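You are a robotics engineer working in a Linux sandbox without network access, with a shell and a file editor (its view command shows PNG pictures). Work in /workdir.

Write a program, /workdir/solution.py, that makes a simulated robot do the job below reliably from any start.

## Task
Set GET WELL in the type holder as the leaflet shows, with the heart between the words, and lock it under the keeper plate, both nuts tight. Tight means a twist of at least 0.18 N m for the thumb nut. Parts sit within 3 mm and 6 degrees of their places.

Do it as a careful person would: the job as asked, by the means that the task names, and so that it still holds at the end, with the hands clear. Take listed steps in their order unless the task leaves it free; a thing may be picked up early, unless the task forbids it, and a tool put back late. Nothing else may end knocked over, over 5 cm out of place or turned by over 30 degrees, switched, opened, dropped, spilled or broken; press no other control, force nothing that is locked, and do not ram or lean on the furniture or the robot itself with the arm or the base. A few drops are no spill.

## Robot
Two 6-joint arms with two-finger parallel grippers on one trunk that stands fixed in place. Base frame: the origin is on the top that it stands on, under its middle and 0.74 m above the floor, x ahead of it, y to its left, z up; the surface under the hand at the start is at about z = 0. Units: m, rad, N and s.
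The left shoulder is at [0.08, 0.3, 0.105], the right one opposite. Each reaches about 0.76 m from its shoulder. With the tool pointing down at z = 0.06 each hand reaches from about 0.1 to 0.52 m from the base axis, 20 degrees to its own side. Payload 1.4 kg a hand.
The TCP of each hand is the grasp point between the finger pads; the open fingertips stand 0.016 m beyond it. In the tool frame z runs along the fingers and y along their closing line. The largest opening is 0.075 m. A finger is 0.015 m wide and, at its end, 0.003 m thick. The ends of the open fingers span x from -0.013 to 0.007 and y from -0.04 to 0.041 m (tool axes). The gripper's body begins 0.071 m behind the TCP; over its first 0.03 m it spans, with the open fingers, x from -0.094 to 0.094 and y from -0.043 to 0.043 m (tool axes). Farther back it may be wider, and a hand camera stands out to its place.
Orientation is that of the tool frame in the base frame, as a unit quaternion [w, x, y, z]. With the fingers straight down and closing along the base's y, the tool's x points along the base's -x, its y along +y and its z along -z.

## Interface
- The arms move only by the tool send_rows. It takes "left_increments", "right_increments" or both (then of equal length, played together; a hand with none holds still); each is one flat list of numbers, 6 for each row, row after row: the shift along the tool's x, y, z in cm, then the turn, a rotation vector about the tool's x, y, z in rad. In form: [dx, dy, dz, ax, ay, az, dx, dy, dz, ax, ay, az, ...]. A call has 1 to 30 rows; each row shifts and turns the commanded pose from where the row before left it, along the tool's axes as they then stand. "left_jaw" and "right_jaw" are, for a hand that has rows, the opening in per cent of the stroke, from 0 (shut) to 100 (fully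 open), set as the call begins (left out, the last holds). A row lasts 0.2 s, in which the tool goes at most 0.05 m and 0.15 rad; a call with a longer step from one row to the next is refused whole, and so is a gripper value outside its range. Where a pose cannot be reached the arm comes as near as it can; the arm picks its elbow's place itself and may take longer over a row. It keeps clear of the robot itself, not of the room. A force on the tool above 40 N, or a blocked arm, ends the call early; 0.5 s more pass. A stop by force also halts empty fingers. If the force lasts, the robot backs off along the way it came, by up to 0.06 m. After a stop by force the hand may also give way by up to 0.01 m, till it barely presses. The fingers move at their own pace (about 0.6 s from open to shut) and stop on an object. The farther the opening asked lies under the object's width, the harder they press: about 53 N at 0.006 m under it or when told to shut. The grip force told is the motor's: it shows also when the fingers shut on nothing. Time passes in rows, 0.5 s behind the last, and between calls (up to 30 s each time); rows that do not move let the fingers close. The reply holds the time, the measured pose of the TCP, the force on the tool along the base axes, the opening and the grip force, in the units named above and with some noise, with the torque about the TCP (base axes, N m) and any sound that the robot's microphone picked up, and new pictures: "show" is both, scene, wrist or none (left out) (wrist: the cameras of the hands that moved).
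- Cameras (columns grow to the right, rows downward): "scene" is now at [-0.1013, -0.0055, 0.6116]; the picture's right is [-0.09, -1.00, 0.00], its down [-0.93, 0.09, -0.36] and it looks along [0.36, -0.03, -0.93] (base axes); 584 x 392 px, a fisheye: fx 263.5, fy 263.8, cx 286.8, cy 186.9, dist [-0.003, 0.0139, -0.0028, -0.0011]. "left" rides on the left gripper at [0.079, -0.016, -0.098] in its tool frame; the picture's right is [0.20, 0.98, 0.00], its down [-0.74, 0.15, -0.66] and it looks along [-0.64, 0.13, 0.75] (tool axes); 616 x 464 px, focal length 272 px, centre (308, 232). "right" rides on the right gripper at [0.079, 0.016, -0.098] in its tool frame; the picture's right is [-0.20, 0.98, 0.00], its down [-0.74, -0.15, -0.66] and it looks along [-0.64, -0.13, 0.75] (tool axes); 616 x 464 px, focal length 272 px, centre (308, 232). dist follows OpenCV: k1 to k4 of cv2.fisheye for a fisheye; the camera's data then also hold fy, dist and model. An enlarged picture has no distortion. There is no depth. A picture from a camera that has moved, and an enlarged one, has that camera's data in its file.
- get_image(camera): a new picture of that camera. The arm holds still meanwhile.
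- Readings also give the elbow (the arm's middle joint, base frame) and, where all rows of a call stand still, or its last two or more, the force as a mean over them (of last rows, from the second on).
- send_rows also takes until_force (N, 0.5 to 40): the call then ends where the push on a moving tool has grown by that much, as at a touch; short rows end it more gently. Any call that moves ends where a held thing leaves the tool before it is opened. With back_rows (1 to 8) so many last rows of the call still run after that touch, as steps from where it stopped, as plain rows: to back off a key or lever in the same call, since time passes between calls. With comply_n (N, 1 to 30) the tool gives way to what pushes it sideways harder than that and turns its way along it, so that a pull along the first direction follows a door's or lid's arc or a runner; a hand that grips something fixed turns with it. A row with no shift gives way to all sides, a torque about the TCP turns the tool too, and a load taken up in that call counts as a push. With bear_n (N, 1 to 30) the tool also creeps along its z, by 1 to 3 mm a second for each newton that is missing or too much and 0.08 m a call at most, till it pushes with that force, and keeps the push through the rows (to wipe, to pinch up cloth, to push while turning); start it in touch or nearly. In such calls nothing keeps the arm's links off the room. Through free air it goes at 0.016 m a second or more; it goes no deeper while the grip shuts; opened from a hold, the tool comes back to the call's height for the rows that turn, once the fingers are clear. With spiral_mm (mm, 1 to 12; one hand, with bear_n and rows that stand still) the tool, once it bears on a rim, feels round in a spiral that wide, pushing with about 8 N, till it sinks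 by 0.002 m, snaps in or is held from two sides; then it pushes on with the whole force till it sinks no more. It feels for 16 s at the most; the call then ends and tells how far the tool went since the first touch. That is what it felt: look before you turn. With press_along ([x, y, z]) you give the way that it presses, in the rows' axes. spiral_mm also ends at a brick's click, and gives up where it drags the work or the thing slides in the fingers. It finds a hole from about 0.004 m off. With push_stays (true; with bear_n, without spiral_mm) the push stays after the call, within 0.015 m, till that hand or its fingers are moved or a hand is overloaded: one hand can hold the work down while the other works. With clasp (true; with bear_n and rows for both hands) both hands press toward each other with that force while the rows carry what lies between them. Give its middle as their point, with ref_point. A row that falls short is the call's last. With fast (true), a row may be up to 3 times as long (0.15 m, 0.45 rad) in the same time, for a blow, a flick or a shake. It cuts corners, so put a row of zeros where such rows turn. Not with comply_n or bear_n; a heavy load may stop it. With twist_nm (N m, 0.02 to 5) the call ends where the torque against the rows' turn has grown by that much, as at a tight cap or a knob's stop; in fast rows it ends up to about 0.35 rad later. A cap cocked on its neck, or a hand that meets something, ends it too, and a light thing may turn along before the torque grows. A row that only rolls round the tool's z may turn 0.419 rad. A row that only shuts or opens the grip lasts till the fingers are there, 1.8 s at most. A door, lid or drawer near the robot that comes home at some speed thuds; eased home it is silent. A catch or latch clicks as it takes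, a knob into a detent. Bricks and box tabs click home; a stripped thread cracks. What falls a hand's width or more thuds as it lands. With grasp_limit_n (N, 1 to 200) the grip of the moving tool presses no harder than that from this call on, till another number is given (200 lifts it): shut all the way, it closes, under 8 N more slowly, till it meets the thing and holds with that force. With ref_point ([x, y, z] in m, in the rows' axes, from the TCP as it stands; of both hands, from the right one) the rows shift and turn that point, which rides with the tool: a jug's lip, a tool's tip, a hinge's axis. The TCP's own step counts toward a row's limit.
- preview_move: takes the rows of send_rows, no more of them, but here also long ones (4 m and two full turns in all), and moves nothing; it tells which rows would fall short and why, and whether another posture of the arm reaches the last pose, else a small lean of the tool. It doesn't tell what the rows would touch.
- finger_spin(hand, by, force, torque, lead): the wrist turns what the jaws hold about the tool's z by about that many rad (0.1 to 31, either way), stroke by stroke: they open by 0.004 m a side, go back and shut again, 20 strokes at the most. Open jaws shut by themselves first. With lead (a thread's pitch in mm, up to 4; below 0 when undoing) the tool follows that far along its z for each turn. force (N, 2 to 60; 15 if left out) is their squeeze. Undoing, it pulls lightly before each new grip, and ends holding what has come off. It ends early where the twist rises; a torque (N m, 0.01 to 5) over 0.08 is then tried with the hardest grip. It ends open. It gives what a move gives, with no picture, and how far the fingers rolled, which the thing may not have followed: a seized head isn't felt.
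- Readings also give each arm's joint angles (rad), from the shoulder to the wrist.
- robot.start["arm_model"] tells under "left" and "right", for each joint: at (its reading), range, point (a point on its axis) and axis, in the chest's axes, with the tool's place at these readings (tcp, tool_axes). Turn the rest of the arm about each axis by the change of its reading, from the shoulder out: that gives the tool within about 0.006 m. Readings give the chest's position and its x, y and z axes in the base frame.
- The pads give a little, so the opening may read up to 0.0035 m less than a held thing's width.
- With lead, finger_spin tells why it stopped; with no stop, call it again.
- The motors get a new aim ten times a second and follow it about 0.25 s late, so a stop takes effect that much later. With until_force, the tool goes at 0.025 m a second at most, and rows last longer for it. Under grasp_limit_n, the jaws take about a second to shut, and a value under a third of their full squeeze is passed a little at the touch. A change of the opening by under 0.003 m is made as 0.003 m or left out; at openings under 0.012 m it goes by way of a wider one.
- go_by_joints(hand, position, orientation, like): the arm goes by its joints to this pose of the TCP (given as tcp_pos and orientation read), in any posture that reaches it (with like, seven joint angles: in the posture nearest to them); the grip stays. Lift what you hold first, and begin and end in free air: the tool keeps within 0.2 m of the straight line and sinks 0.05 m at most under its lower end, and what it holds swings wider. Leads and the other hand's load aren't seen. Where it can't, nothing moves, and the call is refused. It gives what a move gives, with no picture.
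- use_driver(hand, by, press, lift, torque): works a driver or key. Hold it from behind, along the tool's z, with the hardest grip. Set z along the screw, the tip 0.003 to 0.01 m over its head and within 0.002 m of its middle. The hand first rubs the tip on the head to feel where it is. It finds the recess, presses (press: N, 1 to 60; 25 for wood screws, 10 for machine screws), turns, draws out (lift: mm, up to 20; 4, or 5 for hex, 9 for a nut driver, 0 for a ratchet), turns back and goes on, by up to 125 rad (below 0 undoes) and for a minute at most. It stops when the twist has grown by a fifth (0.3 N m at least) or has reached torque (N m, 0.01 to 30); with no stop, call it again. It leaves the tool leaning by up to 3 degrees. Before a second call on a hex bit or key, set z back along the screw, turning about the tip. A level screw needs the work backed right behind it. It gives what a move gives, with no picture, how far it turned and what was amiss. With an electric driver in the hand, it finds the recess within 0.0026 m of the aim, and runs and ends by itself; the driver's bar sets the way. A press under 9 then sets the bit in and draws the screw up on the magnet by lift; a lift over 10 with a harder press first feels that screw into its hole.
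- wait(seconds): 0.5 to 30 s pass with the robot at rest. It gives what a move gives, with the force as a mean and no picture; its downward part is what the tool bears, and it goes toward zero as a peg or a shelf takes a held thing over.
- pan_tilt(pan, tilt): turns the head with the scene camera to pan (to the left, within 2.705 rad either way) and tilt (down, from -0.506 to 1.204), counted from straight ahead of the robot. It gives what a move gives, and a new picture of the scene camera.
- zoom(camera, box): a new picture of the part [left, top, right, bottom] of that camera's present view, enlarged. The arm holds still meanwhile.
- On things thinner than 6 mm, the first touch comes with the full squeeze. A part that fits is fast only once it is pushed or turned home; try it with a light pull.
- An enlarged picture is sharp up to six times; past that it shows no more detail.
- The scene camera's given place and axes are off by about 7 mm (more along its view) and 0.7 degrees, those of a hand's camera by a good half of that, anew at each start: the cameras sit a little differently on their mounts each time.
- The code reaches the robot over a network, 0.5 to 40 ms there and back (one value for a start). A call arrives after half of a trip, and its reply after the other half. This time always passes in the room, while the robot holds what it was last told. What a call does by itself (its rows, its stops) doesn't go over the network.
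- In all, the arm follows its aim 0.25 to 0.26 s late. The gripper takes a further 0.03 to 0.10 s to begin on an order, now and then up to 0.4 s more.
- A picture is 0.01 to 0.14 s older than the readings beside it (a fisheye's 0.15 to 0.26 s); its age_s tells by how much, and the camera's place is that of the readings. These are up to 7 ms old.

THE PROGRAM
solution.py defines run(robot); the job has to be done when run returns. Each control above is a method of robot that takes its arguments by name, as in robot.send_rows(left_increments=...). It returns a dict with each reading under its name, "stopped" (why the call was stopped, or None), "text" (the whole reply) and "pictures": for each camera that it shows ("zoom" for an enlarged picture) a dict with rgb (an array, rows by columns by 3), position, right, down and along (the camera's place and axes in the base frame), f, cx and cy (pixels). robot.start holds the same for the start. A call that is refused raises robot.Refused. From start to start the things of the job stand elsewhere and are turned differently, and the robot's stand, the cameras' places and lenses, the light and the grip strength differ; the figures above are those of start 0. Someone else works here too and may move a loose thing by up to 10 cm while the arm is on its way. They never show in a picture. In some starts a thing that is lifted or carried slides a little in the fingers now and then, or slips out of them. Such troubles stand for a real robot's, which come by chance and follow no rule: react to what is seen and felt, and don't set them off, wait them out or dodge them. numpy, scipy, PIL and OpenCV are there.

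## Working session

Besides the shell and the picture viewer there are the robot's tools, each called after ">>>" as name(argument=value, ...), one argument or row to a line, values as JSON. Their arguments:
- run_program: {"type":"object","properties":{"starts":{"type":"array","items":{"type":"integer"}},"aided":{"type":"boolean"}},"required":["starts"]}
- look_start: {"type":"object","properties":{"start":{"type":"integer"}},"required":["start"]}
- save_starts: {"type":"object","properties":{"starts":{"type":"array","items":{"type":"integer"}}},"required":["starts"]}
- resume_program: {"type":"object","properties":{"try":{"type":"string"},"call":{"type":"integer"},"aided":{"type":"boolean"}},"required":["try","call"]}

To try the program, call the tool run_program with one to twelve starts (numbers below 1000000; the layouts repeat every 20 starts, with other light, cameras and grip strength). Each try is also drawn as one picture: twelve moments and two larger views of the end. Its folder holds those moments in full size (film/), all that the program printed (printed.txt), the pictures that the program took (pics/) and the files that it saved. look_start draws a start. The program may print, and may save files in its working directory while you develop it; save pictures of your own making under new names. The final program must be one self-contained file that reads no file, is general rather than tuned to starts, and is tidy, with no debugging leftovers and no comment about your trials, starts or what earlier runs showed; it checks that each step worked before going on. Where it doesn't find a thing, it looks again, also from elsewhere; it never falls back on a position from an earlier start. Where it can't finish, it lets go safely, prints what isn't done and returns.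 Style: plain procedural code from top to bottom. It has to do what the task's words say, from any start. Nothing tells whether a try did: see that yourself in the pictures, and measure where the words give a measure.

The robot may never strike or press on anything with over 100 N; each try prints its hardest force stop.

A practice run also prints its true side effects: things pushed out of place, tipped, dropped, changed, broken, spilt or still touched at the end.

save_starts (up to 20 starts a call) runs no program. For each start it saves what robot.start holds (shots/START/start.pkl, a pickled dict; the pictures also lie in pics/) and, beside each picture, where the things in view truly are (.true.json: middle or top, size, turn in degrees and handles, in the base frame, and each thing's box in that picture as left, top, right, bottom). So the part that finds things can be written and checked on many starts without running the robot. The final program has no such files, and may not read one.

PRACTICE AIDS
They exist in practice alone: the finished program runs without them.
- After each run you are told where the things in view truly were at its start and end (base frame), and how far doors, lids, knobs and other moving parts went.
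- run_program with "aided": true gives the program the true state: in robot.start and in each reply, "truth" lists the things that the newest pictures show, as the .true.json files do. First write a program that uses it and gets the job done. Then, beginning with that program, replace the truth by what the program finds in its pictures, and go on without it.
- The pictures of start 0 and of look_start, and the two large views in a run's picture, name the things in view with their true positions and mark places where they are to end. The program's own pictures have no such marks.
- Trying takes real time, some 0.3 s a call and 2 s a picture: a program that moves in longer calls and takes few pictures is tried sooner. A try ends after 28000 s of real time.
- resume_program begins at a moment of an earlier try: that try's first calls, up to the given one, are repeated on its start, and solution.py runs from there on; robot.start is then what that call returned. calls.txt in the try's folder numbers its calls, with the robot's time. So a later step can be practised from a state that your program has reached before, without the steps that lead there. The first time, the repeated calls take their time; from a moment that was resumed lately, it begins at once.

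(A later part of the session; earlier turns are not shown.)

```bash
cd /workdir && ls && cat build.sh && wc -l src/* && diff -r src dev/src_034 && echo same && cat src/e_arm.py
```

```text
__pycache__
build.sh
dev
mont.py
pics
runs
shots
solution.py
src
start0
tab.py
#!/bin/bash
# build.sh [extra dev files...]  -> dev build ; build.sh final -> clean
cd /workdir
if [ "$1" = final ]; then cat src/[a-y]_*.py > solution.py; else cat src/[a-y]_*.py dev/shim.py "$@" > solution.py; fi
python -m py_compile solution.py && wc -l solution.py
    94 src/a_geometry.py
   153 src/b_things.py
   274 src/c_vision.py
   273 src/d_find.py
   328 src/e_arm.py
   199 src/f_survey.py
   224 src/g_plan.py
   580 src/h_task.py
  2125 total
same
# ---------------------------------------------------------------- the arms

ARM_BASES = {"right": np.array([60.0, -300, 0]), "left": np.array([60.0, 300, 0])}
SHOULDER_AT, UPPER_ARM, FOREARM, WRIST = np.array([20.0, 0, 105]), 264.0, np.array([245.0, 0, 60]), 74.0
TOOL_OFFSET = np.array([44.0, 0, 166.2])
JOINT_LOW, JOINT_HIGH = np.array([[-2.4, -1.4, 0.52, -1.47, -1.45, -1.98], [2.4, 1.9, 2.95, 1.47, 1.45, 1.98]])
JOINT_FRICTION = np.array([6, 15, 14, 10, 10, 11]) * 1e-3
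STROKE, TRAVEL_HEIGHT, LOAD_HEIGHT = 75.0, 95.0, 58.0
HAND_BODY = box(42, 60, -130, -66) - X * 28
HAND_POINTS = box(25, 20, 0, 0)[::2] + Z * FINGERTIP


def tool_at(arm, joints):
    """The tool's pose for swing, shoulder, elbow, wrist pitch, wrist side and roll."""
    swing, shoulder, elbow, pitch, side, roll = joints
    return (shift(arm["base"]) @ turn(Z * swing) @ shift(SHOULDER_AT) @ turn(Y * shoulder) @ shift(Z * UPPER_ARM)
            @ turn(Y * (elbow - np.pi / 2)) @ shift(FOREARM) @ turn(Y * (pitch - np.pi / 2)) @ shift(-Z * WRIST)
            @ turn(X * side) @ turn(Z * roll) @ DOWNWARD @ shift(TOOL_OFFSET))


def polar(arm, pose):
    """A tool pose as swing, the wrist's distance from the arm's base, the tool's height, lean, side lean and roll."""
    wrist = apply(pose, -TOOL_OFFSET) - arm["base"]
    swing = np.arctan2(wrist[1], wrist[0])
    axes = turn(-Z * swing) @ pose @ DOWNWARD
    return np.array([swing, length(wrist[:2]), pose[2, 3], np.arctan2(axes[0, 2], axes[2, 2]),
                     -np.arcsin(np.clip(axes[1, 2], -1, 1)), np.arctan2(axes[1, 0], axes[1, 1])])


def from_polar(arm, place):
    swing, distance, height, lean, side, roll = place
    pose = (shift(arm["base"]) @ turn(Z * swing) @ shift(X * distance) @ turn(Y * lean) @ turn(X * side)
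            @ turn(Z * roll) @ DOWNWARD @ shift(TOOL_OFFSET))
    pose[2, 3] = height
    return pose


def joints_for(arm, pose):
    """The joint angles for a tool pose; beyond its reach the arm comes out stretched."""
    swing, distance, _, lean, side, roll = polar(arm, pose)
    ahead = distance - SHOULDER_AT[0] + WRIST * np.sin(lean)
    up = apply(pose, -TOOL_OFFSET)[2] - SHOULDER_AT[2] + WRIST * np.cos(lean)
    span, forearm = np.hypot(ahead, up), length(FOREARM)
    at_shoulder = np.arccos(np.clip((UPPER_ARM ** 2 + span ** 2 - forearm ** 2) / (2 * UPPER_ARM * span), -1, 1))
    at_elbow = np.arccos(np.clip((UPPER_ARM ** 2 + forearm ** 2 - span ** 2) / (2 * UPPER_ARM * forearm), -1, 1))
    shoulder, elbow = np.arctan2(ahead, up) - at_shoulder, np.pi - at_elbow + np.arctan2(FOREARM[2], FOREARM[0])
    return np.array([swing, shoulder, elbow, lean + np.pi - shoulder - elbow, side, roll])


def joint_room(arm, pose):
    """How far the tightest joint is from its limit at a pose."""
    joints = joints_for(arm, pose) - arm["offsets"]
    return min((joints - JOINT_LOW).min(), (JOINT_HIGH - joints).min())


def read_pose(reading, name):
    w, x, y, z = reading[name + "_orientation"]
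    pose = shift(1000 * np.array(reading[name + "_tcp_pos"]))
    pose[:3, :3] = Rotation.from_quat([x, y, z, w]).as_matrix()
    return pose


def make_arm(robot, name):
    """An arm's state. Its joints truly stand at their readings plus errors, and trail their aims by lag."""
    tool, view = read_pose(robot.start, name), make_view(robot.start["pictures"][name])
    lens = {"f": view["f"], "centre": view["centre"], "size": np.array(view["rgb"].shape[1::-1])}
    return {"robot": robot, "name": name, "base": ARM_BASES[name], "reading": robot.start, "command": tool,
            "mount": inverse(tool) @ view["pose"], "lens": lens, "grid": None,
            "offsets": np.zeros(6), "errors": np.zeros(6), "lag": np.array([-JOINT_FRICTION, JOINT_FRICTION]),
            "in_step": False, "parked": False, "load": None, "failed": []}


def joints_now(arm):
    return joints_for(arm, read_pose(arm["reading"], arm["name"]))


def tool_now(arm):
    return tool_at(arm, joints_now(arm) + arm["errors"])


def gap_now(arm):
    return 1000 * arm["reading"][arm["name"] + "_finger_gap"]


def rows_through(start, poses, longest=45.0, widest=0.14):
    """The rows that lead the commanded pose from start through the poses."""
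    rows = []
    for pose in poses:
        step = difference(pose, start)
        count = int(max(length(step[:3]) / longest, length(step[3:]) / widest)) + 1
        for _ in range(count):
            rows.append(np.r_[step[:3] @ start[:3, :3] / 10, step[3:] @ start[:3, :3]] / count)
            start = nudged(start, step / count)
    return np.array(rows).reshape(-1, 6)


def send(arm, aims, rest=2, gap=None, **options):
    """Runs the arm through joint aims and lets it rest for some rows; raises if it does not get through."""
    name, poses = arm["name"], [tool_at(arm, aim) for aim in aims]
    rows = np.vstack([rows_through(arm["command"], poses), np.zeros((rest, 6))])
    if gap is not None:
        options[name + "_jaw"] = float(np.clip(100 * gap / STROKE, 0, 100))
    arm["parked"] = False
    for part in np.array_split(rows, (len(rows) + 29) // 30):
        arm["reading"] = arm["robot"].send_rows(**{name + "_increments": part.ravel().tolist()}, **options)
        trouble = arm["reading"]["stopped"] or ("out of reach" if "out of reach" in arm["reading"]["text"] else None)
        if trouble:
            arm["command"], arm["in_step"] = read_pose(arm["reading"], name), False
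            raise RuntimeError(f"the {name} arm stopped: {trouble}")
    arm["command"] = poses[-1] if poses else arm["command"]


def get_in_step(arm):
    """Makes the commanded pose known again, by a move that sets it outright. Needs free air."""
    name, reading = arm["name"], arm["reading"]
    arm["command"] = read_pose(reading, name)
    arm["reading"] = arm["robot"].go_by_joints(hand=name, position=reading[name + "_tcp_pos"],
                                               orientation=reading[name + "_orientation"],
                                               like=reading[name + "_joint angles"])
    arm["in_step"] = True


def follow(arm, poses, share=1.0, learn=True, **options):
    """Moves the tool through the poses, aiming each joint ahead by as much as its friction holds it back."""
    before, aim = joints_now(arm), joints_for(arm, arm["command"])
    middle, half = arm["lag"].mean(0), (arm["lag"][1] - arm["lag"][0]) / 2
    aims, reached, ways = [], before, np.zeros(6)
    for pose in poses:
        goal = joints_for(arm, pose) - arm["errors"]
        moving = np.abs(goal - reached) > 0.001
        ways = np.where(moving, np.sign(goal - reached), ways)
        aim, reached = np.where(moving, goal + middle + share * half * ways, aim), np.where(moving, goal, reached)
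        aims.append(aim)
    send(arm, aims, **options)
    if learn:
        after = joints_now(arm)
        for side, way in enumerate((-1, 1)):
            stuck = way * (after - before) < 0.0015
            known = (ways == way) & (~stuck | (way * (aim - after - arm["lag"][side]) > 0))
            arm["lag"][side] += known * np.where(stuck, 1.0, 0.6) * (aim - after - arm["lag"][side])
        width = np.clip(arm["lag"][1] - arm["lag"][0], 0.8 * JOINT_FRICTION, 3.5 * JOINT_FRICTION)
        arm["lag"] = np.clip(arm["lag"].mean(0), -0.04, 0.04) + np.outer([-0.5, 0.5], width)


def line(start, end, step=15.0):
    way = difference(end, start)
    count = int(max(length(way[:3]) / step, length(way[3:]) / 0.08)) + 1
    return [nudged(start, way * k / count) for k in range(1, count + 1)]


def farthest(pose, other, points):
    """The most that any of the points differs between two poses."""
    return length(apply(pose, points) - apply(other, points)).max()


def least_correction(arm, target, points):
    """The tool's pose after the smallest turn of the joints that brings its points about to their target."""
    joints = joints_now(arm) + arm["errors"]
    here = apply(tool_at(arm, joints), points).ravel()
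    slopes = np.array([apply(tool_at(arm, joints + step), points).ravel() - here for step in 1e-4 * np.eye(6)]) / 1e-4
    damping = len(points) * np.diag([25.0, 25, 25, 12, 12, 4]) ** 2
    return tool_at(arm, joints + np.linalg.solve(slopes @ slopes.T + damping, slopes @ (apply(target, points).ravel() - here)))


def move_to(arm, target, within=1.0, points=HAND_POINTS, **options):
    """Moves the tool straight through free air, and corrects it till the points of the tool are within bounds."""
    follow(arm, line(tool_now(arm), target), 0.8, **options)
    for count in range(4):
        if farthest(tool_now(arm), target, points) < within:
            break
        if count and farthest(tool_now(arm), target, points) > 8:
            raise RuntimeError(f"something is in the way of the {arm['name']} hand")
        follow(arm, [least_correction(arm, target, points)])


def press_to(arm, target):
    """Moves the tool slowly toward a pose that it may not reach for what it meets."""
    follow(arm, line(tool_now(arm), target, 2.5), 0.8, learn=False)


def come_down(arm, target, height):
    """Lowers the tool onto a pose from a height above it.

    Each joint arrives from the same side every time, so that its play and friction repeat themselves.
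    """
    above, here = shift(Z * height) @ target, tool_now(arm)
    lifted, top = shift(Z * max(above[2, 3] - here[2, 3], 0)) @ here, joints_for(arm, above)
    aside = tool_at(arm, top + np.where(joints_for(arm, target) < top - 0.0005, 0.008, -0.008))
    follow(arm, 2 * [lifted] + line(lifted, aside) + 2 * [aside] + 3 * [above] + line(above, target, 2.5), learn=False)


def route(arm, start, end):
    """Tool poses from start to end, with the hand and its load clear above the things and well away from the arm's own base."""
    first, last, load = polar(arm, start), polar(arm, end), arm["load"]
    height = max(first[2], last[2], TRAVEL_HEIGHT)
    corners = [first, np.r_[first[:2], height, first[3:]], np.r_[first[0], max(first[1], 230), height, first[3:]],
               np.r_[last[0], max(last[1], 230), height, last[3:]], np.r_[last[:2], height, last[3:]], last]
    poses = []
    for here, there in zip(corners, corners[1:]):
        way = np.abs(there - here)
        spin = abs((there - here)[[0, 5]].sum()) + way[3] + way[4]
        for share in np.linspace(0, 1, int(np.ceil(max((450 * way[0] + way[1] + way[2]) / 35, spin / 0.11))) + 1)[1:]:
            place = here + share * (there - here)
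            leaning = (from_polar(arm, place - lean * np.eye(6)[3]) for lean in np.arange(0, place[3] - there[3] + 0.6, 0.03))
            pose = next((pose for pose in leaning if joint_room(arm, pose) >= 0), from_polar(arm, place))
            if load is not None and way[2] == 0:
                pose[2, 3] += max(LOAD_HEIGHT - apply(pose @ load["held"], CORNERS[load["kind"]])[:, 2].min(), 0)
            poses.append(pose)
    return poses + [end]


def clear_of_itself(arm, targets, margin=10):
    """Asks the robot whether the arm can travel to a pose and on through further ones, with a margin toward its own base."""
    way, inward = route(arm, tool_now(arm), targets[0]), shift(margin * unit((arm["base"] - targets[-1][:3, 3]) * [1, 1, 0]))
    poses = way[::-len(way) // 20][::-1] + [inward @ target for target in targets] + targets[-1:]
    aims = [tool_at(arm, joints_for(arm, pose) - arm["errors"]) for pose in poses]
    rows = rows_through(arm["command"], aims, np.inf, np.inf)
    reply = arm["robot"].preview_move(**{arm["name"] + "_increments": rows.ravel().tolist()})
    return "fall short" not in reply["text"]


def travel(arm, target, **options):
    arm["errors"] = arm["offsets"]
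    follow(arm, route(arm, tool_now(arm), target), 0.8, **options)


def park(arm):
    """Swings the arm aside, away from the other one."""
    travel(arm, from_polar(arm, [1.2 * np.sign(arm["base"][1]), 240, 150, -0.1, 0, 0]))
    arm["parked"] = True


def set_gap(arm, gap, **options):
    send(arm, [], rest=4, gap=gap, **options)
    return gap_now(arm)


# ---------------------------------------------------------------- the hand cameras

def look(arm):
    """A picture from the hand's camera. Where the mat's grid shows, it corrects the arm's errors at this place."""
    reply = arm["robot"].get_image(camera=arm["name"])
    view = make_view(reply["pictures"][arm["name"]])
    view["pose"] = tool_now(arm) @ arm["mount"]
    guess = inverse(arm["grid"]) @ view["pose"]
    seen = grid_pose(view, guess)
    if seen is not None:
        seen[:2, 3] = guess[:2, 3] + wrap(seen[:2, 3] - guess[:2, 3], GRID)
        if length(difference(seen, guess) / [9, 9, 7, 0.05, 0.05, 0.05]) < 1:
            view["pose"] = arm["grid"] @ seen
            arm["errors"] = joints_for(arm, view["pose"] @ inverse(arm["mount"])) - joints_now(arm)
    return view


def look_closely(arm, point, half_width):
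    """An enlarged picture from the hand's camera that takes in so much to either side of a point."""
    whole, size = {**arm["lens"], "pose": tool_now(arm) @ arm["mount"]}, arm["lens"]["size"]
    half = size / 2 * np.clip(2 * half_width * whole["f"] / length(point - whole["pose"][:3, 3]) / size[1], 0.17, 1)
    middle = np.clip(project(whole, point), half, size - half)
    reply = arm["robot"].zoom(camera=arm["name"], box=np.round(np.r_[middle - half, middle + half]).astype(int).tolist())
    view = make_view(reply["pictures"]["zoom"])
    view["pose"] = whole["pose"]
    return view


def hand_solids(arm):
    return [apply(tool_now(arm), corners) for corners in finger_shape(gap_now(arm))["solids"] + [HAND_BODY]]


def find_fingers(arm):
    """Corrects the camera's place on the hand by where it sees the open fingers; says whether it saw them."""
    view = {**look_closely(arm, apply(tool_now(arm), Z * 2), 42), "pose": arm["mount"]}
    spread = [6, 6, 6, 0.002, 0.002, 0.002]
    pose, score = search_edges(view, finger_shape(gap_now(arm)), np.eye(4), spread, lattice(1.5, 12, 12, 12), tries=12)
    if score > 0.6:
        arm["mount"] = inverse(pose) @ arm["mount"]
    return score > 0.6


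def fit_arm(arm, sightings):
    """Finds the joints' offsets, the camera's turn on its mount and the grid's place from sightings of the grid."""
    def unpack(values):
        return np.r_[0, values[:5]], turn(values[5:8]) @ arm["mount"], standing(*values[8:10], 0, values[10])

    def gaps(values):
        offsets, mount, grid = unpack(values)
        return np.array([difference(inverse(grid) @ tool_at(arm, joints + offsets) @ mount, seen)
                         for joints, seen in sightings])

    def misfit(values, sideways):
        found = gaps(values)
        found[:, :2] = sideways * wrap(found[:, :2], GRID)
        doubts = [0.015, 0.015, 0.025, 0.03, 0.035, 0.006, 0.006, 0.006]
        return np.r_[(found / [1.3, 1.3, 1, 0.006, 0.006, 0.006]).ravel(), values[:8] / doubts]

    def solve(values, sideways):
        return least_squares(misfit, values, args=(sideways,), loss="soft_l1", x_scale="jac", max_nfev=12)

    level, fits = solve(np.zeros(11), 0).x, []
    for roll in np.arange(-0.09, 0.1, 0.03):
        values = level + roll * np.isin(np.arange(11), (4, 10))
        values[8:10] += np.angle(np.exp(2j * np.pi * gaps(values)[:, :2] / GRID).sum(0)) * GRID / (2 * np.pi)
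        fits.append(solve(values, 1))
    arm["offsets"], arm["mount"], arm["grid"] = unpack(min(fits, key=lambda fit: fit.cost).x)
    arm["errors"] = arm["offsets"]


def calibrate(arm):
    """Learns how far the arm and its camera truly are from their readings, by looking at the mat from several poses."""
    inward = -np.sign(arm["base"][1])
    places = [(0.3, 330, 115, 0, 0, 0.3), (0.5, 400, 110, -0.3, 0, -0.9), (0.85, 390, 110, -0.1, 0, 0),
              (0.9, 290, 115, 0, 0.25, 0.7), (0.6, 330, 110, 0, 0, 1.5), (0.35, 240, 130, -0.1, -0.2, 0.8),
              (0.75, 240, 110, 0, 0, -0.3), (0.7, 350, 150, -0.3, 0, 0.6), (1.0, 350, 105, 0, 0, -0.8),
              (0.15, 300, 120, 0, 0, 1.0)]
    sightings, fingers = [], False
    for place in places:
        travel(arm, from_polar(arm, np.array(place) * [inward, 1, 1, 1, inward, inward]), gap=STROKE)
        fingers = fingers or find_fingers(arm)
        view = make_view(arm["robot"].get_image(camera=arm["name"])["pictures"][arm["name"]])
        seen = grid_pose(view, tool_now(arm) @ arm["mount"])
        sightings += [] if seen is None else [(joints_now(arm), seen)]
        if fingers and len(sightings) >= 7:
            break
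    if not fingers or len(sightings) < 4:
        raise RuntimeError(f"the {arm['name']} camera does not show its fingers and the mat's grid")
    fit_arm(arm, sightings)
```

```bash
cd /workdir/dev && cat d11.py && ls -la lagdata && python - <<'E'
import pickle,glob
d=pickle.load(open(sorted(glob.glob('lagdata/*.pkl'))[0],'rb'))
print(len(d)); print(d[20])
E
```

```text
# lag data of a run: d11.py RUN [upto] -> lagdata/RUN.pkl
from rp import *
run=sys.argv[1];out=[]
def hook(g):
    f=g['follow']
    def fo(arm,poses,share=1.0,learn=True,**k):
        b=g['joints_now'](arm);a0=g['joints_for'](arm,arm['command']);lag=arm['lag'].copy()
        f(arm,poses,share,learn,**k)
        if poses: out.append(dict(call=len(g['LOG'])-1,arm=arm['name'],before=b,aim0=a0,goal=g['joints_for'](arm,poses[-1])-arm['errors'],aim=g['joints_for'](arm,arm['command']),after=g['joints_now'](arm),lag=lag,n=len(poses),share=share,learn=learn,load=arm['load'] is not None,force=arm['reading'][arm['name']+'_force']))
    g['follow']=fo
rp(run,int(sys.argv[2]) if len(sys.argv)>2 else 9999,hook)
os.makedirs('lagdata',exist_ok=True);pickle.dump(out,open('lagdata/%s.pkl'%run,'wb'))
total 2984
drwxr-xr-x  2 agent agent   4096 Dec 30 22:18 .
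drwxr-xr-x 11 agent agent   4096 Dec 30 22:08 ..
-rw-r--r--  1 agent agent 257418 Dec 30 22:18 035_start101.pkl
-rw-r--r--  1 agent agent 265177 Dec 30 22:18 035_start104.pkl
-rw-r--r--  1 agent agent 322491 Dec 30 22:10 035_start109.pkl
-rw-r--r--  1 agent agent 288462 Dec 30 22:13 035_start87.pkl
-rw-r--r--  1 agent agent 248486 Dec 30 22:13 035_start90.pkl
-rw-r--r--  1 agent agent 271778 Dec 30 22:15 035_start91.pkl
-rw-r--r--  1 agent agent 243673 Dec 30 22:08 035_start94.pkl
-rw-r--r--  1 agent agent 245479 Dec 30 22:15 035_start95.pkl
-rw-r--r--  1 agent agent 264577 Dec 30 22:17 035_start96.pkl
-rw-r--r--  1 agent agent 253838 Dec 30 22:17 035_start98.pkl
-rw-r--r--  1 agent agent 369063 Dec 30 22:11 035_start99.pkl
431
{'call': 55, 'arm': 'left', 'before': array([ 1.19447843, -0.14716255,  1.84548674,  1.33600718, -0.00652845,
        0.06243398]), 'aim0': array([ 1.20350588, -0.15820126,  1.85663739,  1.32544947, -0.01815127,
        0.0478771 ]), 'goal': array([-4.48619811e-01,  1.01771163e-01,  1.90764439e+00,  1.12931608e+00,
       -4.54711281e-04, -8.51612466e-02]), 'aim': array([-0.45313895,  0.11215587,  1.91950498,  1.11884051,  0.0109046 ,
       -0.09515473]), 'after': array([-4.48259750e-01,  9.90851933e-02,  1.90556902e+00,  1.12871282e+00,
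       -5.25171167e-04, -8.58201660e-02]), 'lag': array([[-0.00582499, -0.01304129, -0.014     , -0.0126376 , -0.01134947,
        -0.01244296],
       [ 0.00723353,  0.01298759,  0.01473399,  0.00898268,  0.01476277,
         0.01205186]]), 'n': 27, 'share': 0.8, 'learn': True, 'load': False, 'force': [0.1, 1.2, -0.4]}
```

```bash
cd /workdir && cat src/h_task.py
```

```text
# ---------------------------------------------------------------- picking up and laying down

PINCH_FRAME = turn(X * np.pi / 2)
LEAST_SCORES = {"block": 0.45, "nut": 0.35, "plate": 0.45}
RIMS = {"block": POCKET_DEPTH, "plate": STUD_TOP - PLATE_SEAT, "nut": STUD_TOP - NUT_SEAT - NUT_TRAVEL}
LIGHT_GRIP, FULL_GRIP = 28, 200
MOST_MISSES = 3


def nearest_turn(pose, turns, other):
    """The pose after that one of some turns which leaves it most like another."""
    return min((pose @ way for way in turns), key=lambda turned: length(difference(turned, other)[3:]))


def find_again(world, arm, thing, view):
    """Finds a thing exactly, and what lies about it; says whether it is near where it was taken to be."""
    glance_at_holder(world, arm, view)
    kind, middle, hand, known = thing["kind"], middle_of(thing), hand_solids(arm), landmarks(world, thing)
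    if kind == "plate":
        found = [fit_plate(view, thing["pose"], hand + solids_of(known))]
    else:
        close = look_closely(arm, middle, 32 if thing["seen_by"] == arm["name"] else 56)
        unmoved = fit_thing(close, kind, thing["pose"], [3, 3, 2, 0.03, 0.03, 0.05], 2.5, hand + solids_of(known))
        found = one_each(things_in(close, hand, known, middle) + [{**unmoved, "merit": unmoved["merit"] - 0.05}])
    found = [other for other in found if other["kind"] == kind and is_clear(other) and length(middle_of(other) - middle) < 45]
    if not found:
        return False
    best = min(found, key=lambda other: length(middle_of(other) - middle) + 15 * (other["sign"] != thing["sign"]))
    best["pose"] = nearest_turn(best["pose"], ALIKE["plate" if kind == "block" and not best["sign"] else kind], thing["pose"])
    if not best["sign"] and length(difference(best["pose"], thing["pose"])[3:]) < 0.25:
        best.update(sign=thing["sign"], match=thing["match"])
    thing.update(best, seen_by=arm["name"])
    for other in besides(loose(world, kind), thing):
        if length(middle_of(other) - middle_of(thing)) < 14:
            forget(world, other)
    look_about(world, arm, view, middle_of(thing), 90)
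    return True


def view_of(arm, thing):
    """A picture from the hand's camera that shows the whole of a thing, as large as may be."""
    return look(arm) if thing["kind"] == "plate" else look_closely(arm, middle_of(thing), 30)


def fit_load(arm, view, others=()):
    """Finds how the load sits between the fingers, where it may have slid and turned; says whether it is seen."""
    load, frame = arm["load"], tool_now(arm) @ PINCH_FRAME
    view = {**view, "pose": inverse(frame) @ view["pose"]}
    others = [apply(inverse(frame), corners) for corners in [*hand_solids(arm), *others]]
    shape, pose = SHAPES[load["kind"]], inverse(PINCH_FRAME) @ load["held"]
    spread = [2, 2, 0.5, 0.015, 0.015 if load["kind"] != "nut" else 1e-3, 0.05]
    fit = fit_edges(view, shape, pose, spread, 1.5, others)
    if fit[1] < 0.8 * load["score"]:
        angles = np.arange(-6, 7) * (1.5 if load["kind"] == "plate" else 5) * DEGREE
        spread = [8, 8, 0.5, 0.015, 0.015, 0.3]
        fit = best_fit([fit, search_edges(view, shape, pose, spread, lattice(1.0, 9, 9, 0), angles, others, 8)])
    load["seen_held"] = fit[1] > LEAST_SCORES[load["kind"]]
    if load["seen_held"]:
        load.update(held=PINCH_FRAME @ fit[0], pose=frame @ fit[0], score=fit[1])
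    return load["seen_held"]


def holds(arm):
    return arm["load"] is not None and gap_now(arm) > 5


def carry(arm):
    """Checks that the load is still in the hand, and notes where it is."""
    if not holds(arm):
        raise RuntimeError(f"the {arm['load']['kind']} has left the fingers")
    arm["load"]["pose"] = tool_now(arm) @ arm["load"]["held"]


def shut_on(arm, width, force):
    """Shuts the fingers on a thing of a width; opens them again if they find something else."""
    opening = gap_now(arm)
    if abs(set_gap(arm, 0, grasp_limit_n=force) - width + 1.5) > 4:
        set_gap(arm, opening)
        raise RuntimeError("the fingers have missed their hold")


def find_under_hand(world, arm, thing):
    """Finds a thing anew when the fingers are about it; gives how far it is from where it was taken to be."""
    kind, before, view = thing["kind"], thing["pose"], view_of(arm, thing)
    spread = [3, 3, 1.5, 0.015, 0.015, 1e-3 if kind == "nut" else 0.04]
    others = hand_solids(arm) + solids_of(landmarks(world, thing))
    fits = [fit_edges(view, SHAPES[kind], before, spread, 2.5, others)]
    if fits[0][1] < 0.7:
        fits.append(search_edges(view, SHAPES[kind], before, spread, lattice(2, 10, 10, 2), others=others))
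    pose, score = best_fit(fits)
    if score < LEAST_SCORES[kind]:
        raise RuntimeError(f"the {kind} is no longer under the hand")
    thing["pose"] = pose
    return length((pose - before)[:3, 3])


def pick_up(world, arm, thing, grip, play):
    """Takes hold of a thing from the hover above it, and lifts it. Till that has worked, the grip counts as failed."""
    arm["failed"].append(thing["pose"] @ grip["tool"])
    move_to(arm, hover_over(thing["pose"] @ grip["tool"]) @ shift(Z * 15), 2.0, gap=grip["width"] + 2 * play)
    for _ in range(3):
        move_to(arm, thing["pose"] @ grip["tool"] @ shift(-Z * 14), 1.5)
        if find_under_hand(world, arm, thing) < play / 2:
            break
    move_to(arm, thing["pose"] @ grip["tool"], 1.0)
    find_under_hand(world, arm, thing)
    if farthest(tool_now(arm), thing["pose"] @ grip["tool"], Z[None] * FINGERTIP) > 1.5:
        move_to(arm, thing["pose"] @ grip["tool"], 1.0)
    off = inverse(grip["tool"]) @ inverse(thing["pose"]) @ tool_now(arm)
    held = inverse(grip["tool"] @ shift(off[:3, 3] * [1, 0, 1]) @ turn(turn_of(off) * Y))
    shut_on(arm, grip["width"], FULL_GRIP)
    arm["failed"].pop()
    arm["load"] = thing
    thing.update(held=held, width=grip["width"], grip=grip, score=1.0, seen_held=False, taken=True, misses=0, looks=0, rounds=0)
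    follow(arm, line(tool_now(arm), shift(Z * 35) @ tool_now(arm) @ shift(-Z * 5)))
    carry(arm)
    fit_load(arm, view_of(arm, thing))


def let_go(arm):
    """Opens the fingers just clear of the load and draws the hand back."""
    load = arm["load"]
    carry(arm)
    set_gap(arm, load["width"] + 2 * PLAY - 4)
    arm["load"] = None
    follow(arm, line(tool_now(arm), hover_over(tool_now(arm))))


def is_bare(arm, spot):
    """Looks whether there is nothing but the mat about a spot, as far as the hand and its load let it be seen."""
    view = look(arm)
    covered = outline_mask(view, hand_solids(arm) + solids_of([arm["load"]]))
    if arm["load"]["kind"] == "plate":
        covered |= plate_mask(view)
    covered = cv2.dilate(covered.astype(np.uint8), square(15))
    pixels = project(view, lattice(4, 24, 24, 0) + spot)
    return (sample((~mat_mask(view) & (covered == 0)).astype(np.float32), pixels[None]) * in_picture(view, pixels)).mean() < 0.08


def lay_down(world, arm, seat):
    """Lays the load on a free spot of the mat. Till that has worked, the spot counts as taken."""
    load = arm["load"]
    pose, spots = choose_spot(world, arm, seat), world["spots"]
    spot = np.r_[apply(pose, MIDDLES[load["kind"]])[:2], MAT_TOP]
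    world["spots"] = [other for other in spots if length(other - spot) > 45]
    travel(arm, shift(Z * HOVER) @ pose @ inverse(load["held"]))
    carry(arm)
    if not is_bare(arm, spot):
        raise RuntimeError("something lies on the spot that seemed free")
    _, laid, _ = laying(load["kind"], load["held"])
    fit_load(arm, view_of(arm, load))
    _, relaid, resting = laying(load["kind"], load["held"])
    tool = pose @ inverse(laid) @ relaid @ inverse(load["held"])
    if joint_room(arm, tool) < 0 or farthest(shift(Z * HOVER) @ tool, tool_now(arm), HAND_BODY) > 40:
        world["spots"] = spots
        raise RuntimeError(f"the {load['kind']} has turned in the fingers")
    move_to(arm, shift(Z * 5) @ tool, 2.0)
    press_to(arm, shift(-Z * 1.5) @ tool)
    let_go(arm)
    load.update(pose=pose @ inverse(laid) @ resting, seen_by=None, merit=2.0)
    world["spots"] = spots


# ---------------------------------------------------------------- seating a thing in the holder

def well_held(load):
    """Whether the load is seen to sit in the fingers nearly as one of the grips for seating has it."""
    if not load["seen_held"] or not any(load["grip"] is grip for grip in SETTING_GRIPS[load["kind"]]):
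        return False
    off = inverse(load["grip"]["tool"]) @ inverse(load["held"]) @ shift(Z * FINGERTIP)
    slid, turned = off[:3, 3] - Z * FINGERTIP, abs(turn_of(off)[1])
    most = {"block": (4.5, 3.5, 0.2), "plate": (12, 2.5, 0.2), "nut": (2.0, 3.0, 0.06)}[load["kind"]]
    return abs(slid[0]) < most[0] and abs(slid[2]) < most[1] and turned < most[2]


def telling_points(kind):
    """The points of a thing that have to meet their places."""
    return {"block": box(8, 13, 0, 0)[::2], "plate": np.outer(STUD_XS, X), "nut": drum(3, 0, 10, 4)}[kind]


def sight(world, arm, seat, reach):
    """Finds the holder and the load in one picture; gives the way of the load's telling points to their places."""
    load = arm["load"]
    carry(arm)
    view = look(arm)
    carry(arm)
    seen = fit_holder(world, arm, view, reach)
    if seen and load["kind"] != "plate":
        view = look_closely(arm, (apply(world["holder"]["pose"] @ seat, Z * RIMS[load["kind"]]) + middle_of(load)) / 2, 42)
        seen = fit_holder(world, arm, view, 1.0)
    if not seen:
        world["holder"]["seen_by"] = None
        raise RuntimeError("the type holder is not where it was")
    if not fit_load(arm, view, holder_solids(world)):
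        raise RuntimeError(f"the {load['kind']} is not to be seen between the fingers")
    points = telling_points(load["kind"])
    return apply(world["holder"]["pose"] @ seat, points) - apply(load["pose"], points)


def line_up(world, arm, seat):
    """Brings the load over its seat, clear of all that stands beside it."""
    load = arm["load"]
    for first in (True, False):
        tool = shift(Z * (RIMS[load["kind"]] + 25)) @ world["holder"]["pose"] @ seat @ inverse(load["held"])
        if farthest(tool_now(arm), tool, HAND_POINTS) > 40:
            travel(arm, tool)
        else:
            move_to(arm, tool, 2.0)
        if length(sight(world, arm, seat, 8 if first else 2.5)[:, :2]).max() < 4:
            break


def press_home(world, arm, seat):
    """Lowers the load to its rim, each time aiming off by what it missed before, till it goes in; then presses it down."""
    load, place, errors = arm["load"], world["holder"]["pose"] @ seat, arm["errors"]
    rim_height = RIMS[load["kind"]]
    for count in range(14):
        if not well_held(load):
            raise RuntimeError(f"the {load['kind']} has slid in the fingers")
        held, aim = load["held"], rim_height + (-5 if count else 3)
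        come_down(arm, shift(Z * aim) @ place @ inverse(held), rim_height + 7 - aim)
        height = -sight(world, arm, seat, 2.5)[:, 2].min()
        miss = difference(shift(Z * aim) @ world["holder"]["pose"] @ seat, tool_now(arm) @ held)
        arm["errors"] = errors
        if height < rim_height - 2.3:
            break
        if height > aim + 11:
            load["misses"] = MOST_MISSES
            raise RuntimeError(f"something lies in the way of the {load['kind']}")
        place = nudged(place, miss * ([0.6, 0.6, 0, 0, 0, 0.6] if count else 0.9))
    else:
        raise RuntimeError(f"the {load['kind']} does not find its place")
    press_to(arm, shift(-Z * 3) @ place @ inverse(load["held"]))
    if height > 3.5 and -sight(world, arm, seat, 2.5)[:, 2].min() > 3.5:
        raise RuntimeError(f"the {load['kind']} does not go home")


def sits_right(world, arm, thing, seat):
    """Looks whether a thing that has been let go sits in its seat, and a block the right way round."""
    kind, view = thing["kind"], look(arm)
    fit_holder(world, arm, view, 2.5)
    if kind != "plate":
        view = look_closely(arm, apply(world["holder"]["pose"] @ seat, MIDDLES[kind]), 42)
        fit_holder(world, arm, view, 1.0)
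    place = world["holder"]["pose"] @ seat
    spread = [0.4, 0.4, 3, 0.05, 0.05, 1e-3 if kind == "nut" else 0.02]
    pose, score = fit_edges(view, SHAPES[kind], place, spread, 1.5, hand_solids(arm) + holder_solids(world, thing))
    sign, match, turned = read_sign(view, pose) if kind == "block" else (None, 0.0, pose)
    thing["pose"] = turned if match > 0.85 else pose
    misread = match > 0.85 and sign != thing["sign"]
    return score > LEAST_SCORES[kind] and not misread and farthest(thing["pose"], place, telling_points(kind)) < 3


def settle(world, arm, thing, seat):
    """Counts a thing as seated if it is seen to sit right; says whether it does."""
    if sits_right(world, arm, thing, seat):
        thing.update(seat=seat.copy(), pose=world["holder"]["pose"] @ seat)
    return thing["seat"] is not None


def set_in(world, arm, seat):
    """Seats the load in the holder and lets go of it; a nut gets its first turn on the thread."""
    load = arm["load"]
    load["misses"] += 1
    line_up(world, arm, seat)
    press_home(world, arm, seat)
    try:
        if load["kind"] == "nut":
            turn_nut(world, arm, seat, inverse(load["held"]))
    finally:
        let_go(arm)
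    if not settle(world, arm, load, seat):
        raise RuntimeError(f"the {load['kind']} does not sit right")


def check_block(world, block):
    """Looks once more at a block of the finished row."""
    seat = block["seat"]
    _, arm, grip = setting_grips(world, "block", seat)[0]
    make_way(world, arm)
    travel(arm, hover_over(world["holder"]["pose"] @ seat @ grip["tool"]), gap=STROKE)
    if not sits_right(world, arm, block, seat):
        block["seat"] = None


# ---------------------------------------------------------------- tightening a nut

ON_NUT = SETTING_GRIPS["nut"][0]["tool"]
SNUG_TWIST, FULL_TWIST = 0.16, 0.37  # N m as read, with the wrist's friction


def twist_now(arm):
    return arm["reading"][arm["name"] + "_ft_torque"][2]


def rolls_to(arm, end, step):
    start = polar(arm, tool_now(arm))[5]
    return np.linspace(start, end, int(abs(end - start) / step) + 2)[1:]


def turn_nut(world, arm, seat, on_nut):
    """Turns a nut clockwise as far as the wrist goes, bearing on it lightly; says whether it has become stiff."""
    try:
        follow(arm, stroke(world, arm, seat @ shift(-Z * 1.5), on_nut, rolls_to(arm, -SWEEP, 0.115)),
               learn=False, twist_nm=SNUG_TWIST)
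    except RuntimeError as stop:
        if "torque" not in str(stop):
            raise
        return True
    return twist_now(arm) > SNUG_TWIST


def draw_tight(world, arm, seat):
    """Turns a snug nut on in small steps; says whether its twist has reached the full measure."""
    twists = [0.0]
    for tool in stroke(world, arm, seat, ON_NUT, rolls_to(arm, -SWEEP, 0.04)[:25]):
        follow(arm, [tool], learn=False)
        twists.append(twist_now(arm))
        if np.mean(twists[-2:]) > FULL_TWIST:
            return True
    return False


def tighten(world, nut):
    """Runs a nut down its stud with a light grip that slips when it is snug, then draws it tight with a firm one."""
    seat, snug = nut["seat"], nut["rounds"] > 0
    _, arm, grip = setting_grips(world, "nut", seat)[0]
    wide = grip["width"] + 2 * PLAY
    make_way(world, arm)
    travel(arm, hover_over(*stroke(world, arm, seat, ON_NUT, [SWEEP])), gap=wide)
    for _ in range(24):
        if not sits_right(world, arm, nut, seat):
            nut["seat"], world["holder"]["seen_by"] = None if seat[2, 3] > NUT_SEAT + 3.5 else seat, None
            raise RuntimeError("the nut is not to be seen on its stud")
        seat[2, 3] = apply(inverse(world["holder"]["pose"]), nut["pose"][:3, 3])[2]
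        snug = snug and seat[2, 3] < NUT_SEAT + 1.5
        start = stroke(world, arm, seat, ON_NUT, [SWEEP])[0]
        if tool_now(arm)[2, 3] > start[2, 3] + 20:
            move_to(arm, shift(Z * 14) @ start, 2.0)
        move_to(arm, start, 1.8)
        shut_on(arm, grip["width"], FULL_GRIP if snug else LIGHT_GRIP)
        tight = snug and draw_tight(world, arm, seat)
        snug = snug or turn_nut(world, arm, seat, ON_NUT)
        set_gap(arm, wide)
        if tight:
            return back_off(arm)
        if not arm["in_step"]:
            get_in_step(arm)
        follow(arm, stroke(world, arm, seat @ shift(Z * 1.5), ON_NUT, rolls_to(arm, SWEEP, 0.115)), learn=False)
    raise LookupError("the nut does not get tight")


# ---------------------------------------------------------------- fetching the wanted thing

def is_wanted(world, thing, sign):
    """Whether a thing is to be picked up: for its sign, to stand it up and read that, or to clear the holder."""
    to_be_read = thing["sign"] is None and thing["taken"] and tilt_of(thing["pose"]) > 0.5
    return thing["sign"] == sign or to_be_read or is_on_holder(world, thing)


def candidates(world, kind, sign, seat):
    """The loose things that are, or may turn out to be, the wanted one; first what lies on the holder, then the likeliest."""
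    place, ranks = (world["holder"]["pose"] @ seat)[:3, 3], []
    for thing in loose(world, kind):
        unread = (thing["match"] < 0.85 and not thing["seen_by"]) or (thing["sign"] is None and tilt_of(thing["pose"]) < 0.5)
        if is_wanted(world, thing, sign) and thing["looks"] < 8:
            rank = 1000 * is_doubtful(thing) - 1000 * thing["taken"] - 3000 * is_on_holder(world, thing)
            ranks.append((rank + length(middle_of(thing) - place), thing))
        elif unread and thing["looks"] < 3:
            ranks.append((5000 + thing["match"], thing))
    return [thing for _, thing in cheapest_first(ranks)]


def search(world):
    """Searches the table, step by step and ever more widely. In the end any block whose sign doesn't show may be stood up."""
    yield survey(world)
    for point, sides in [(point, 1) for point in BEHIND_ARM] + [(middle_of(world["holder"]), 3)] + [(point, 1) for point in OVER_TABLE]:
        yield look_round(world, np.array(point, float), sides)
    for thing in loose(world, "block"):
        thing.update(taken=thing["taken"] or thing["sign"] is None, looks=0)
    yield


def study(world, thing):
    """Looks at a thing and its neighbours from well above; forgets it if it isn't there."""
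    middle, seen = middle_of(thing), False
    arm = nearest_arm(world, middle)
    for other in loose(world, "block") + loose(world, "nut"):
        if other is not thing and length(middle_of(other) - middle) < 45 and thing["seen_by"]:
            other.update(seen_by=None, merit=0.0)
    for view in lookouts(world, arm, middle):
        for plate in besides(loose(world, "plate"), thing):
            if plate["seen_by"] != arm["name"] and clearance(middle[None], [plate]) < 30:
                find_again(world, arm, plate, view)
        seen = find_again(world, arm, thing, view) or seen
        if seen and (thing["kind"] != "block" or thing["sign"]):
            break
    if not seen:
        forget(world, thing)


def fetch(world, kind, sign, seat):
    """Finds the wanted thing and picks it up, unless it is found to sit in its seat."""
    searches = search(world)
    for _ in range(30):
        while not candidates(world, kind, sign, seat):
            if next(searches, "over") == "over":
                raise LookupError(f"the {kind} is not to be found within reach")
        thing = candidates(world, kind, sign, seat)[0]
        thing["looks"] += 1
        known = is_wanted(world, thing, sign) and not is_doubtful(thing)
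        way = choose_grip(world, thing, seat if thing["sign"] == sign else None) if known else None
        if way is None:
            study(world, thing)
            continue
        arm, grip, play = way
        hover, planned_for = hover_over(thing["pose"] @ grip["tool"]), thing["sign"]
        if farthest(tool_now(arm), hover, HAND_POINTS) < 25:
            move_to(arm, hover, 4.0, gap=STROKE)
        else:
            travel(arm, hover, gap=STROKE)
        view = look(arm)
        if not find_again(world, arm, thing, view):
            look_about(world, arm, view)
            study(world, thing)
            continue
        place = nearest_turn(world["holder"]["pose"] @ seat, ALIKE[kind], thing["pose"])
        if thing["sign"] == sign and farthest(thing["pose"], place, telling_points(kind)) < 5:
            if settle(world, arm, thing, inverse(world["holder"]["pose"]) @ place):
                return
        as_planned = thing["sign"] == planned_for and farthest(hover_over(thing["pose"] @ grip["tool"]), hover, HAND_POINTS) < 15
        if as_planned and is_wanted(world, thing, sign) and picking_effort(world, arm, thing, thing["pose"], grip, play) < np.inf:
            return pick_up(world, arm, thing, grip, play)
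    raise RuntimeError(f"no hand gets hold of the {kind}")


def bring(world, kind, sign, seat):
    """Takes a thing to its seat, or to a free spot from where it can be seated. A seat that won't take it is looked over."""
    if not any(arm["load"] for arm in world["arms"].values()):
        fetch(world, kind, sign, seat)
    for arm in [arm for arm in world["arms"].values() if arm["load"]]:
        load = arm["load"]
        make_way(world, arm)
        cost, turned = best_seating(world, arm, kind, seat, inverse(load["held"]))
        if load["sign"] == sign and cost < np.inf and well_held(load) and load["misses"] < MOST_MISSES:
            return set_in(world, arm, turned)
        lay_down(world, arm, seat)
        if load["misses"] >= MOST_MISSES:
            look_round(world, apply(world["holder"]["pose"], seat[:3, 3]), 3)


# ---------------------------------------------------------------- the job

def back_off(arm):
    """Draws the hand up into free air, and makes sure of its commanded pose, which a stop or a hard push may have shifted."""
    if not arm["in_step"]:
        arm["command"] = read_pose(arm["reading"], arm["name"])
    tool = tool_now(arm)
    if tool[2, 3] < 80:
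        follow(arm, line(tool, shift(Z * 25) @ tool @ shift(-Z * 20)), learn=False)
    get_in_step(arm)


def free_hands(world):
    """After a mishap: notes a thing that has left the fingers, opens the empty hands a little and draws all back."""
    for arm in world["arms"].values():
        load = arm["load"]
        if load is not None and not holds(arm):
            world["fallen"], arm["load"] = {**load, "pose": tool_now(arm) @ load["held"]}, None
            forget(world, load)
        if not arm["parked"]:
            if arm["load"] is None:
                set_gap(arm, gap_now(arm) + 10)
            back_off(arm)


def look_for_fallen(world):
    """Looks about the place over which a thing has left the fingers, till one like it turns up there."""
    fallen, before = world["fallen"], list(world["things"])
    point = np.r_[middle_of(fallen)[:2], 20]
    arm = nearest_arm(world, point)
    for view in lookouts(world, arm, point) if fallen["kind"] != "plate" else ():
        look_about(world, arm, view)
        new = [thing for thing in loose(world, fallen["kind"]) if thing["seen_by"] and not any(thing is old for old in before)
               and len({thing["sign"], fallen["sign"]} - {None}) < 2]
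        if new:
            min(new, key=lambda thing: length(middle_of(thing) - point))["taken"] = True
            break
    world["fallen"] = None


def get_ready(world):
    """Calibrates the arms and finds the holder, as far as that is still to be done."""
    for arm in world["arms"].values():
        if not arm["in_step"]:
            get_in_step(arm)
    for arm in world["arms"].values():
        if arm["grid"] is None:
            make_way(world, arm)
            calibrate(arm)
    if not world["holder"]["seen_by"]:
        survey(world)


def steps():
    """What the leaflet asks for, in its order: a name, the kind of thing, its sign, its seat and how often it is then gone over."""
    blocks = [(f"the {sign} in pocket {k + 1}", "block", sign, shift([x, 0, -POCKET_DEPTH]))
              for k, (sign, x) in enumerate(zip(ROW, POCKET_XS))]
    left, right = [(f"the {side} nut", "nut", None, shift([x, 0, NUT_SEAT + NUT_TRAVEL]))
                   for side, x in zip(("left", "right"), STUD_XS)]
    plate = ("the keeper plate", "plate", None, shift(Z * PLATE_SEAT))
    return [(*block, rounds) for rounds in (0, 1) for block in blocks] + [(*plate, 0), (*left, 1), (*right, 1), (*left, 2)]


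def sitting(world, kind, seat):
    """The thing that has been set in a seat, or None."""
    return next((thing for thing in seated(world) if thing["kind"] == kind and abs(thing["seat"][0, 3] - seat[0, 3]) < 1), None)


def steps_left(world):
    things = [(step, sitting(world, step[1], step[3])) for step in steps()]
    return [step for step, thing in things if thing is None or thing["rounds"] < step[4]]


def do_step(world, kind, sign, seat):
    """Brings a thing on toward its seat; one that sits there is gone over: a block is checked, a nut tightened."""
    thing = sitting(world, kind, seat)
    if thing is None:
        return bring(world, kind, sign, seat)
    if kind == "nut":
        tighten(world, thing)
    else:
        check_block(world, thing)
    thing["rounds"] += 1


def work(world):
    """Does the steps in their order, and tries again after a mishap."""
    tries, trouble = {}, False
    while steps_left(world):
        name, kind, sign, seat, _ = steps_left(world)[0]
        tries[name] = tries.get(name, 0) + 1
        if tries[name] > 40:
            raise LookupError(f"{name} takes too many tries")
        try:
            if trouble:
                free_hands(world)
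            trouble = False
            get_ready(world)
            if world["fallen"]:
                look_for_fallen(world)
            do_step(world, kind, sign, seat)
        except (RuntimeError, world["robot"].Refused) as mishap:
            trouble = True
            print(f"Trying {name} again, as {mishap}.")


def leave(world):
    """Lays down what a hand still holds, and parks both arms."""
    for _ in range(4):
        try:
            free_hands(world)
            for arm in [arm for arm in world["arms"].values() if arm["load"]]:
                lay_down(world, arm, None)
            return make_way(world)
        except (RuntimeError, world["robot"].Refused) as mishap:
            print(f"Trying to clear the hands again, as {mishap}.")


def run(robot):
    holder = make_thing("holder", np.eye(4))
    world = {"robot": robot, "arms": {name: make_arm(robot, name) for name in ("left", "right")},
             "holder": holder, "things": [holder], "fallen": None}
    try:
        work(world)
        print("GET WELL is set, with the heart between the words, and both nuts are tight.")
    except LookupError as trouble:
        undone = dict.fromkeys(name for name, kind, _, _, rounds in steps_left(world) if kind == "nut" or not rounds)
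        print(f"Not done: {', '.join(undone)}; {trouble}.")
    leave(world)
```

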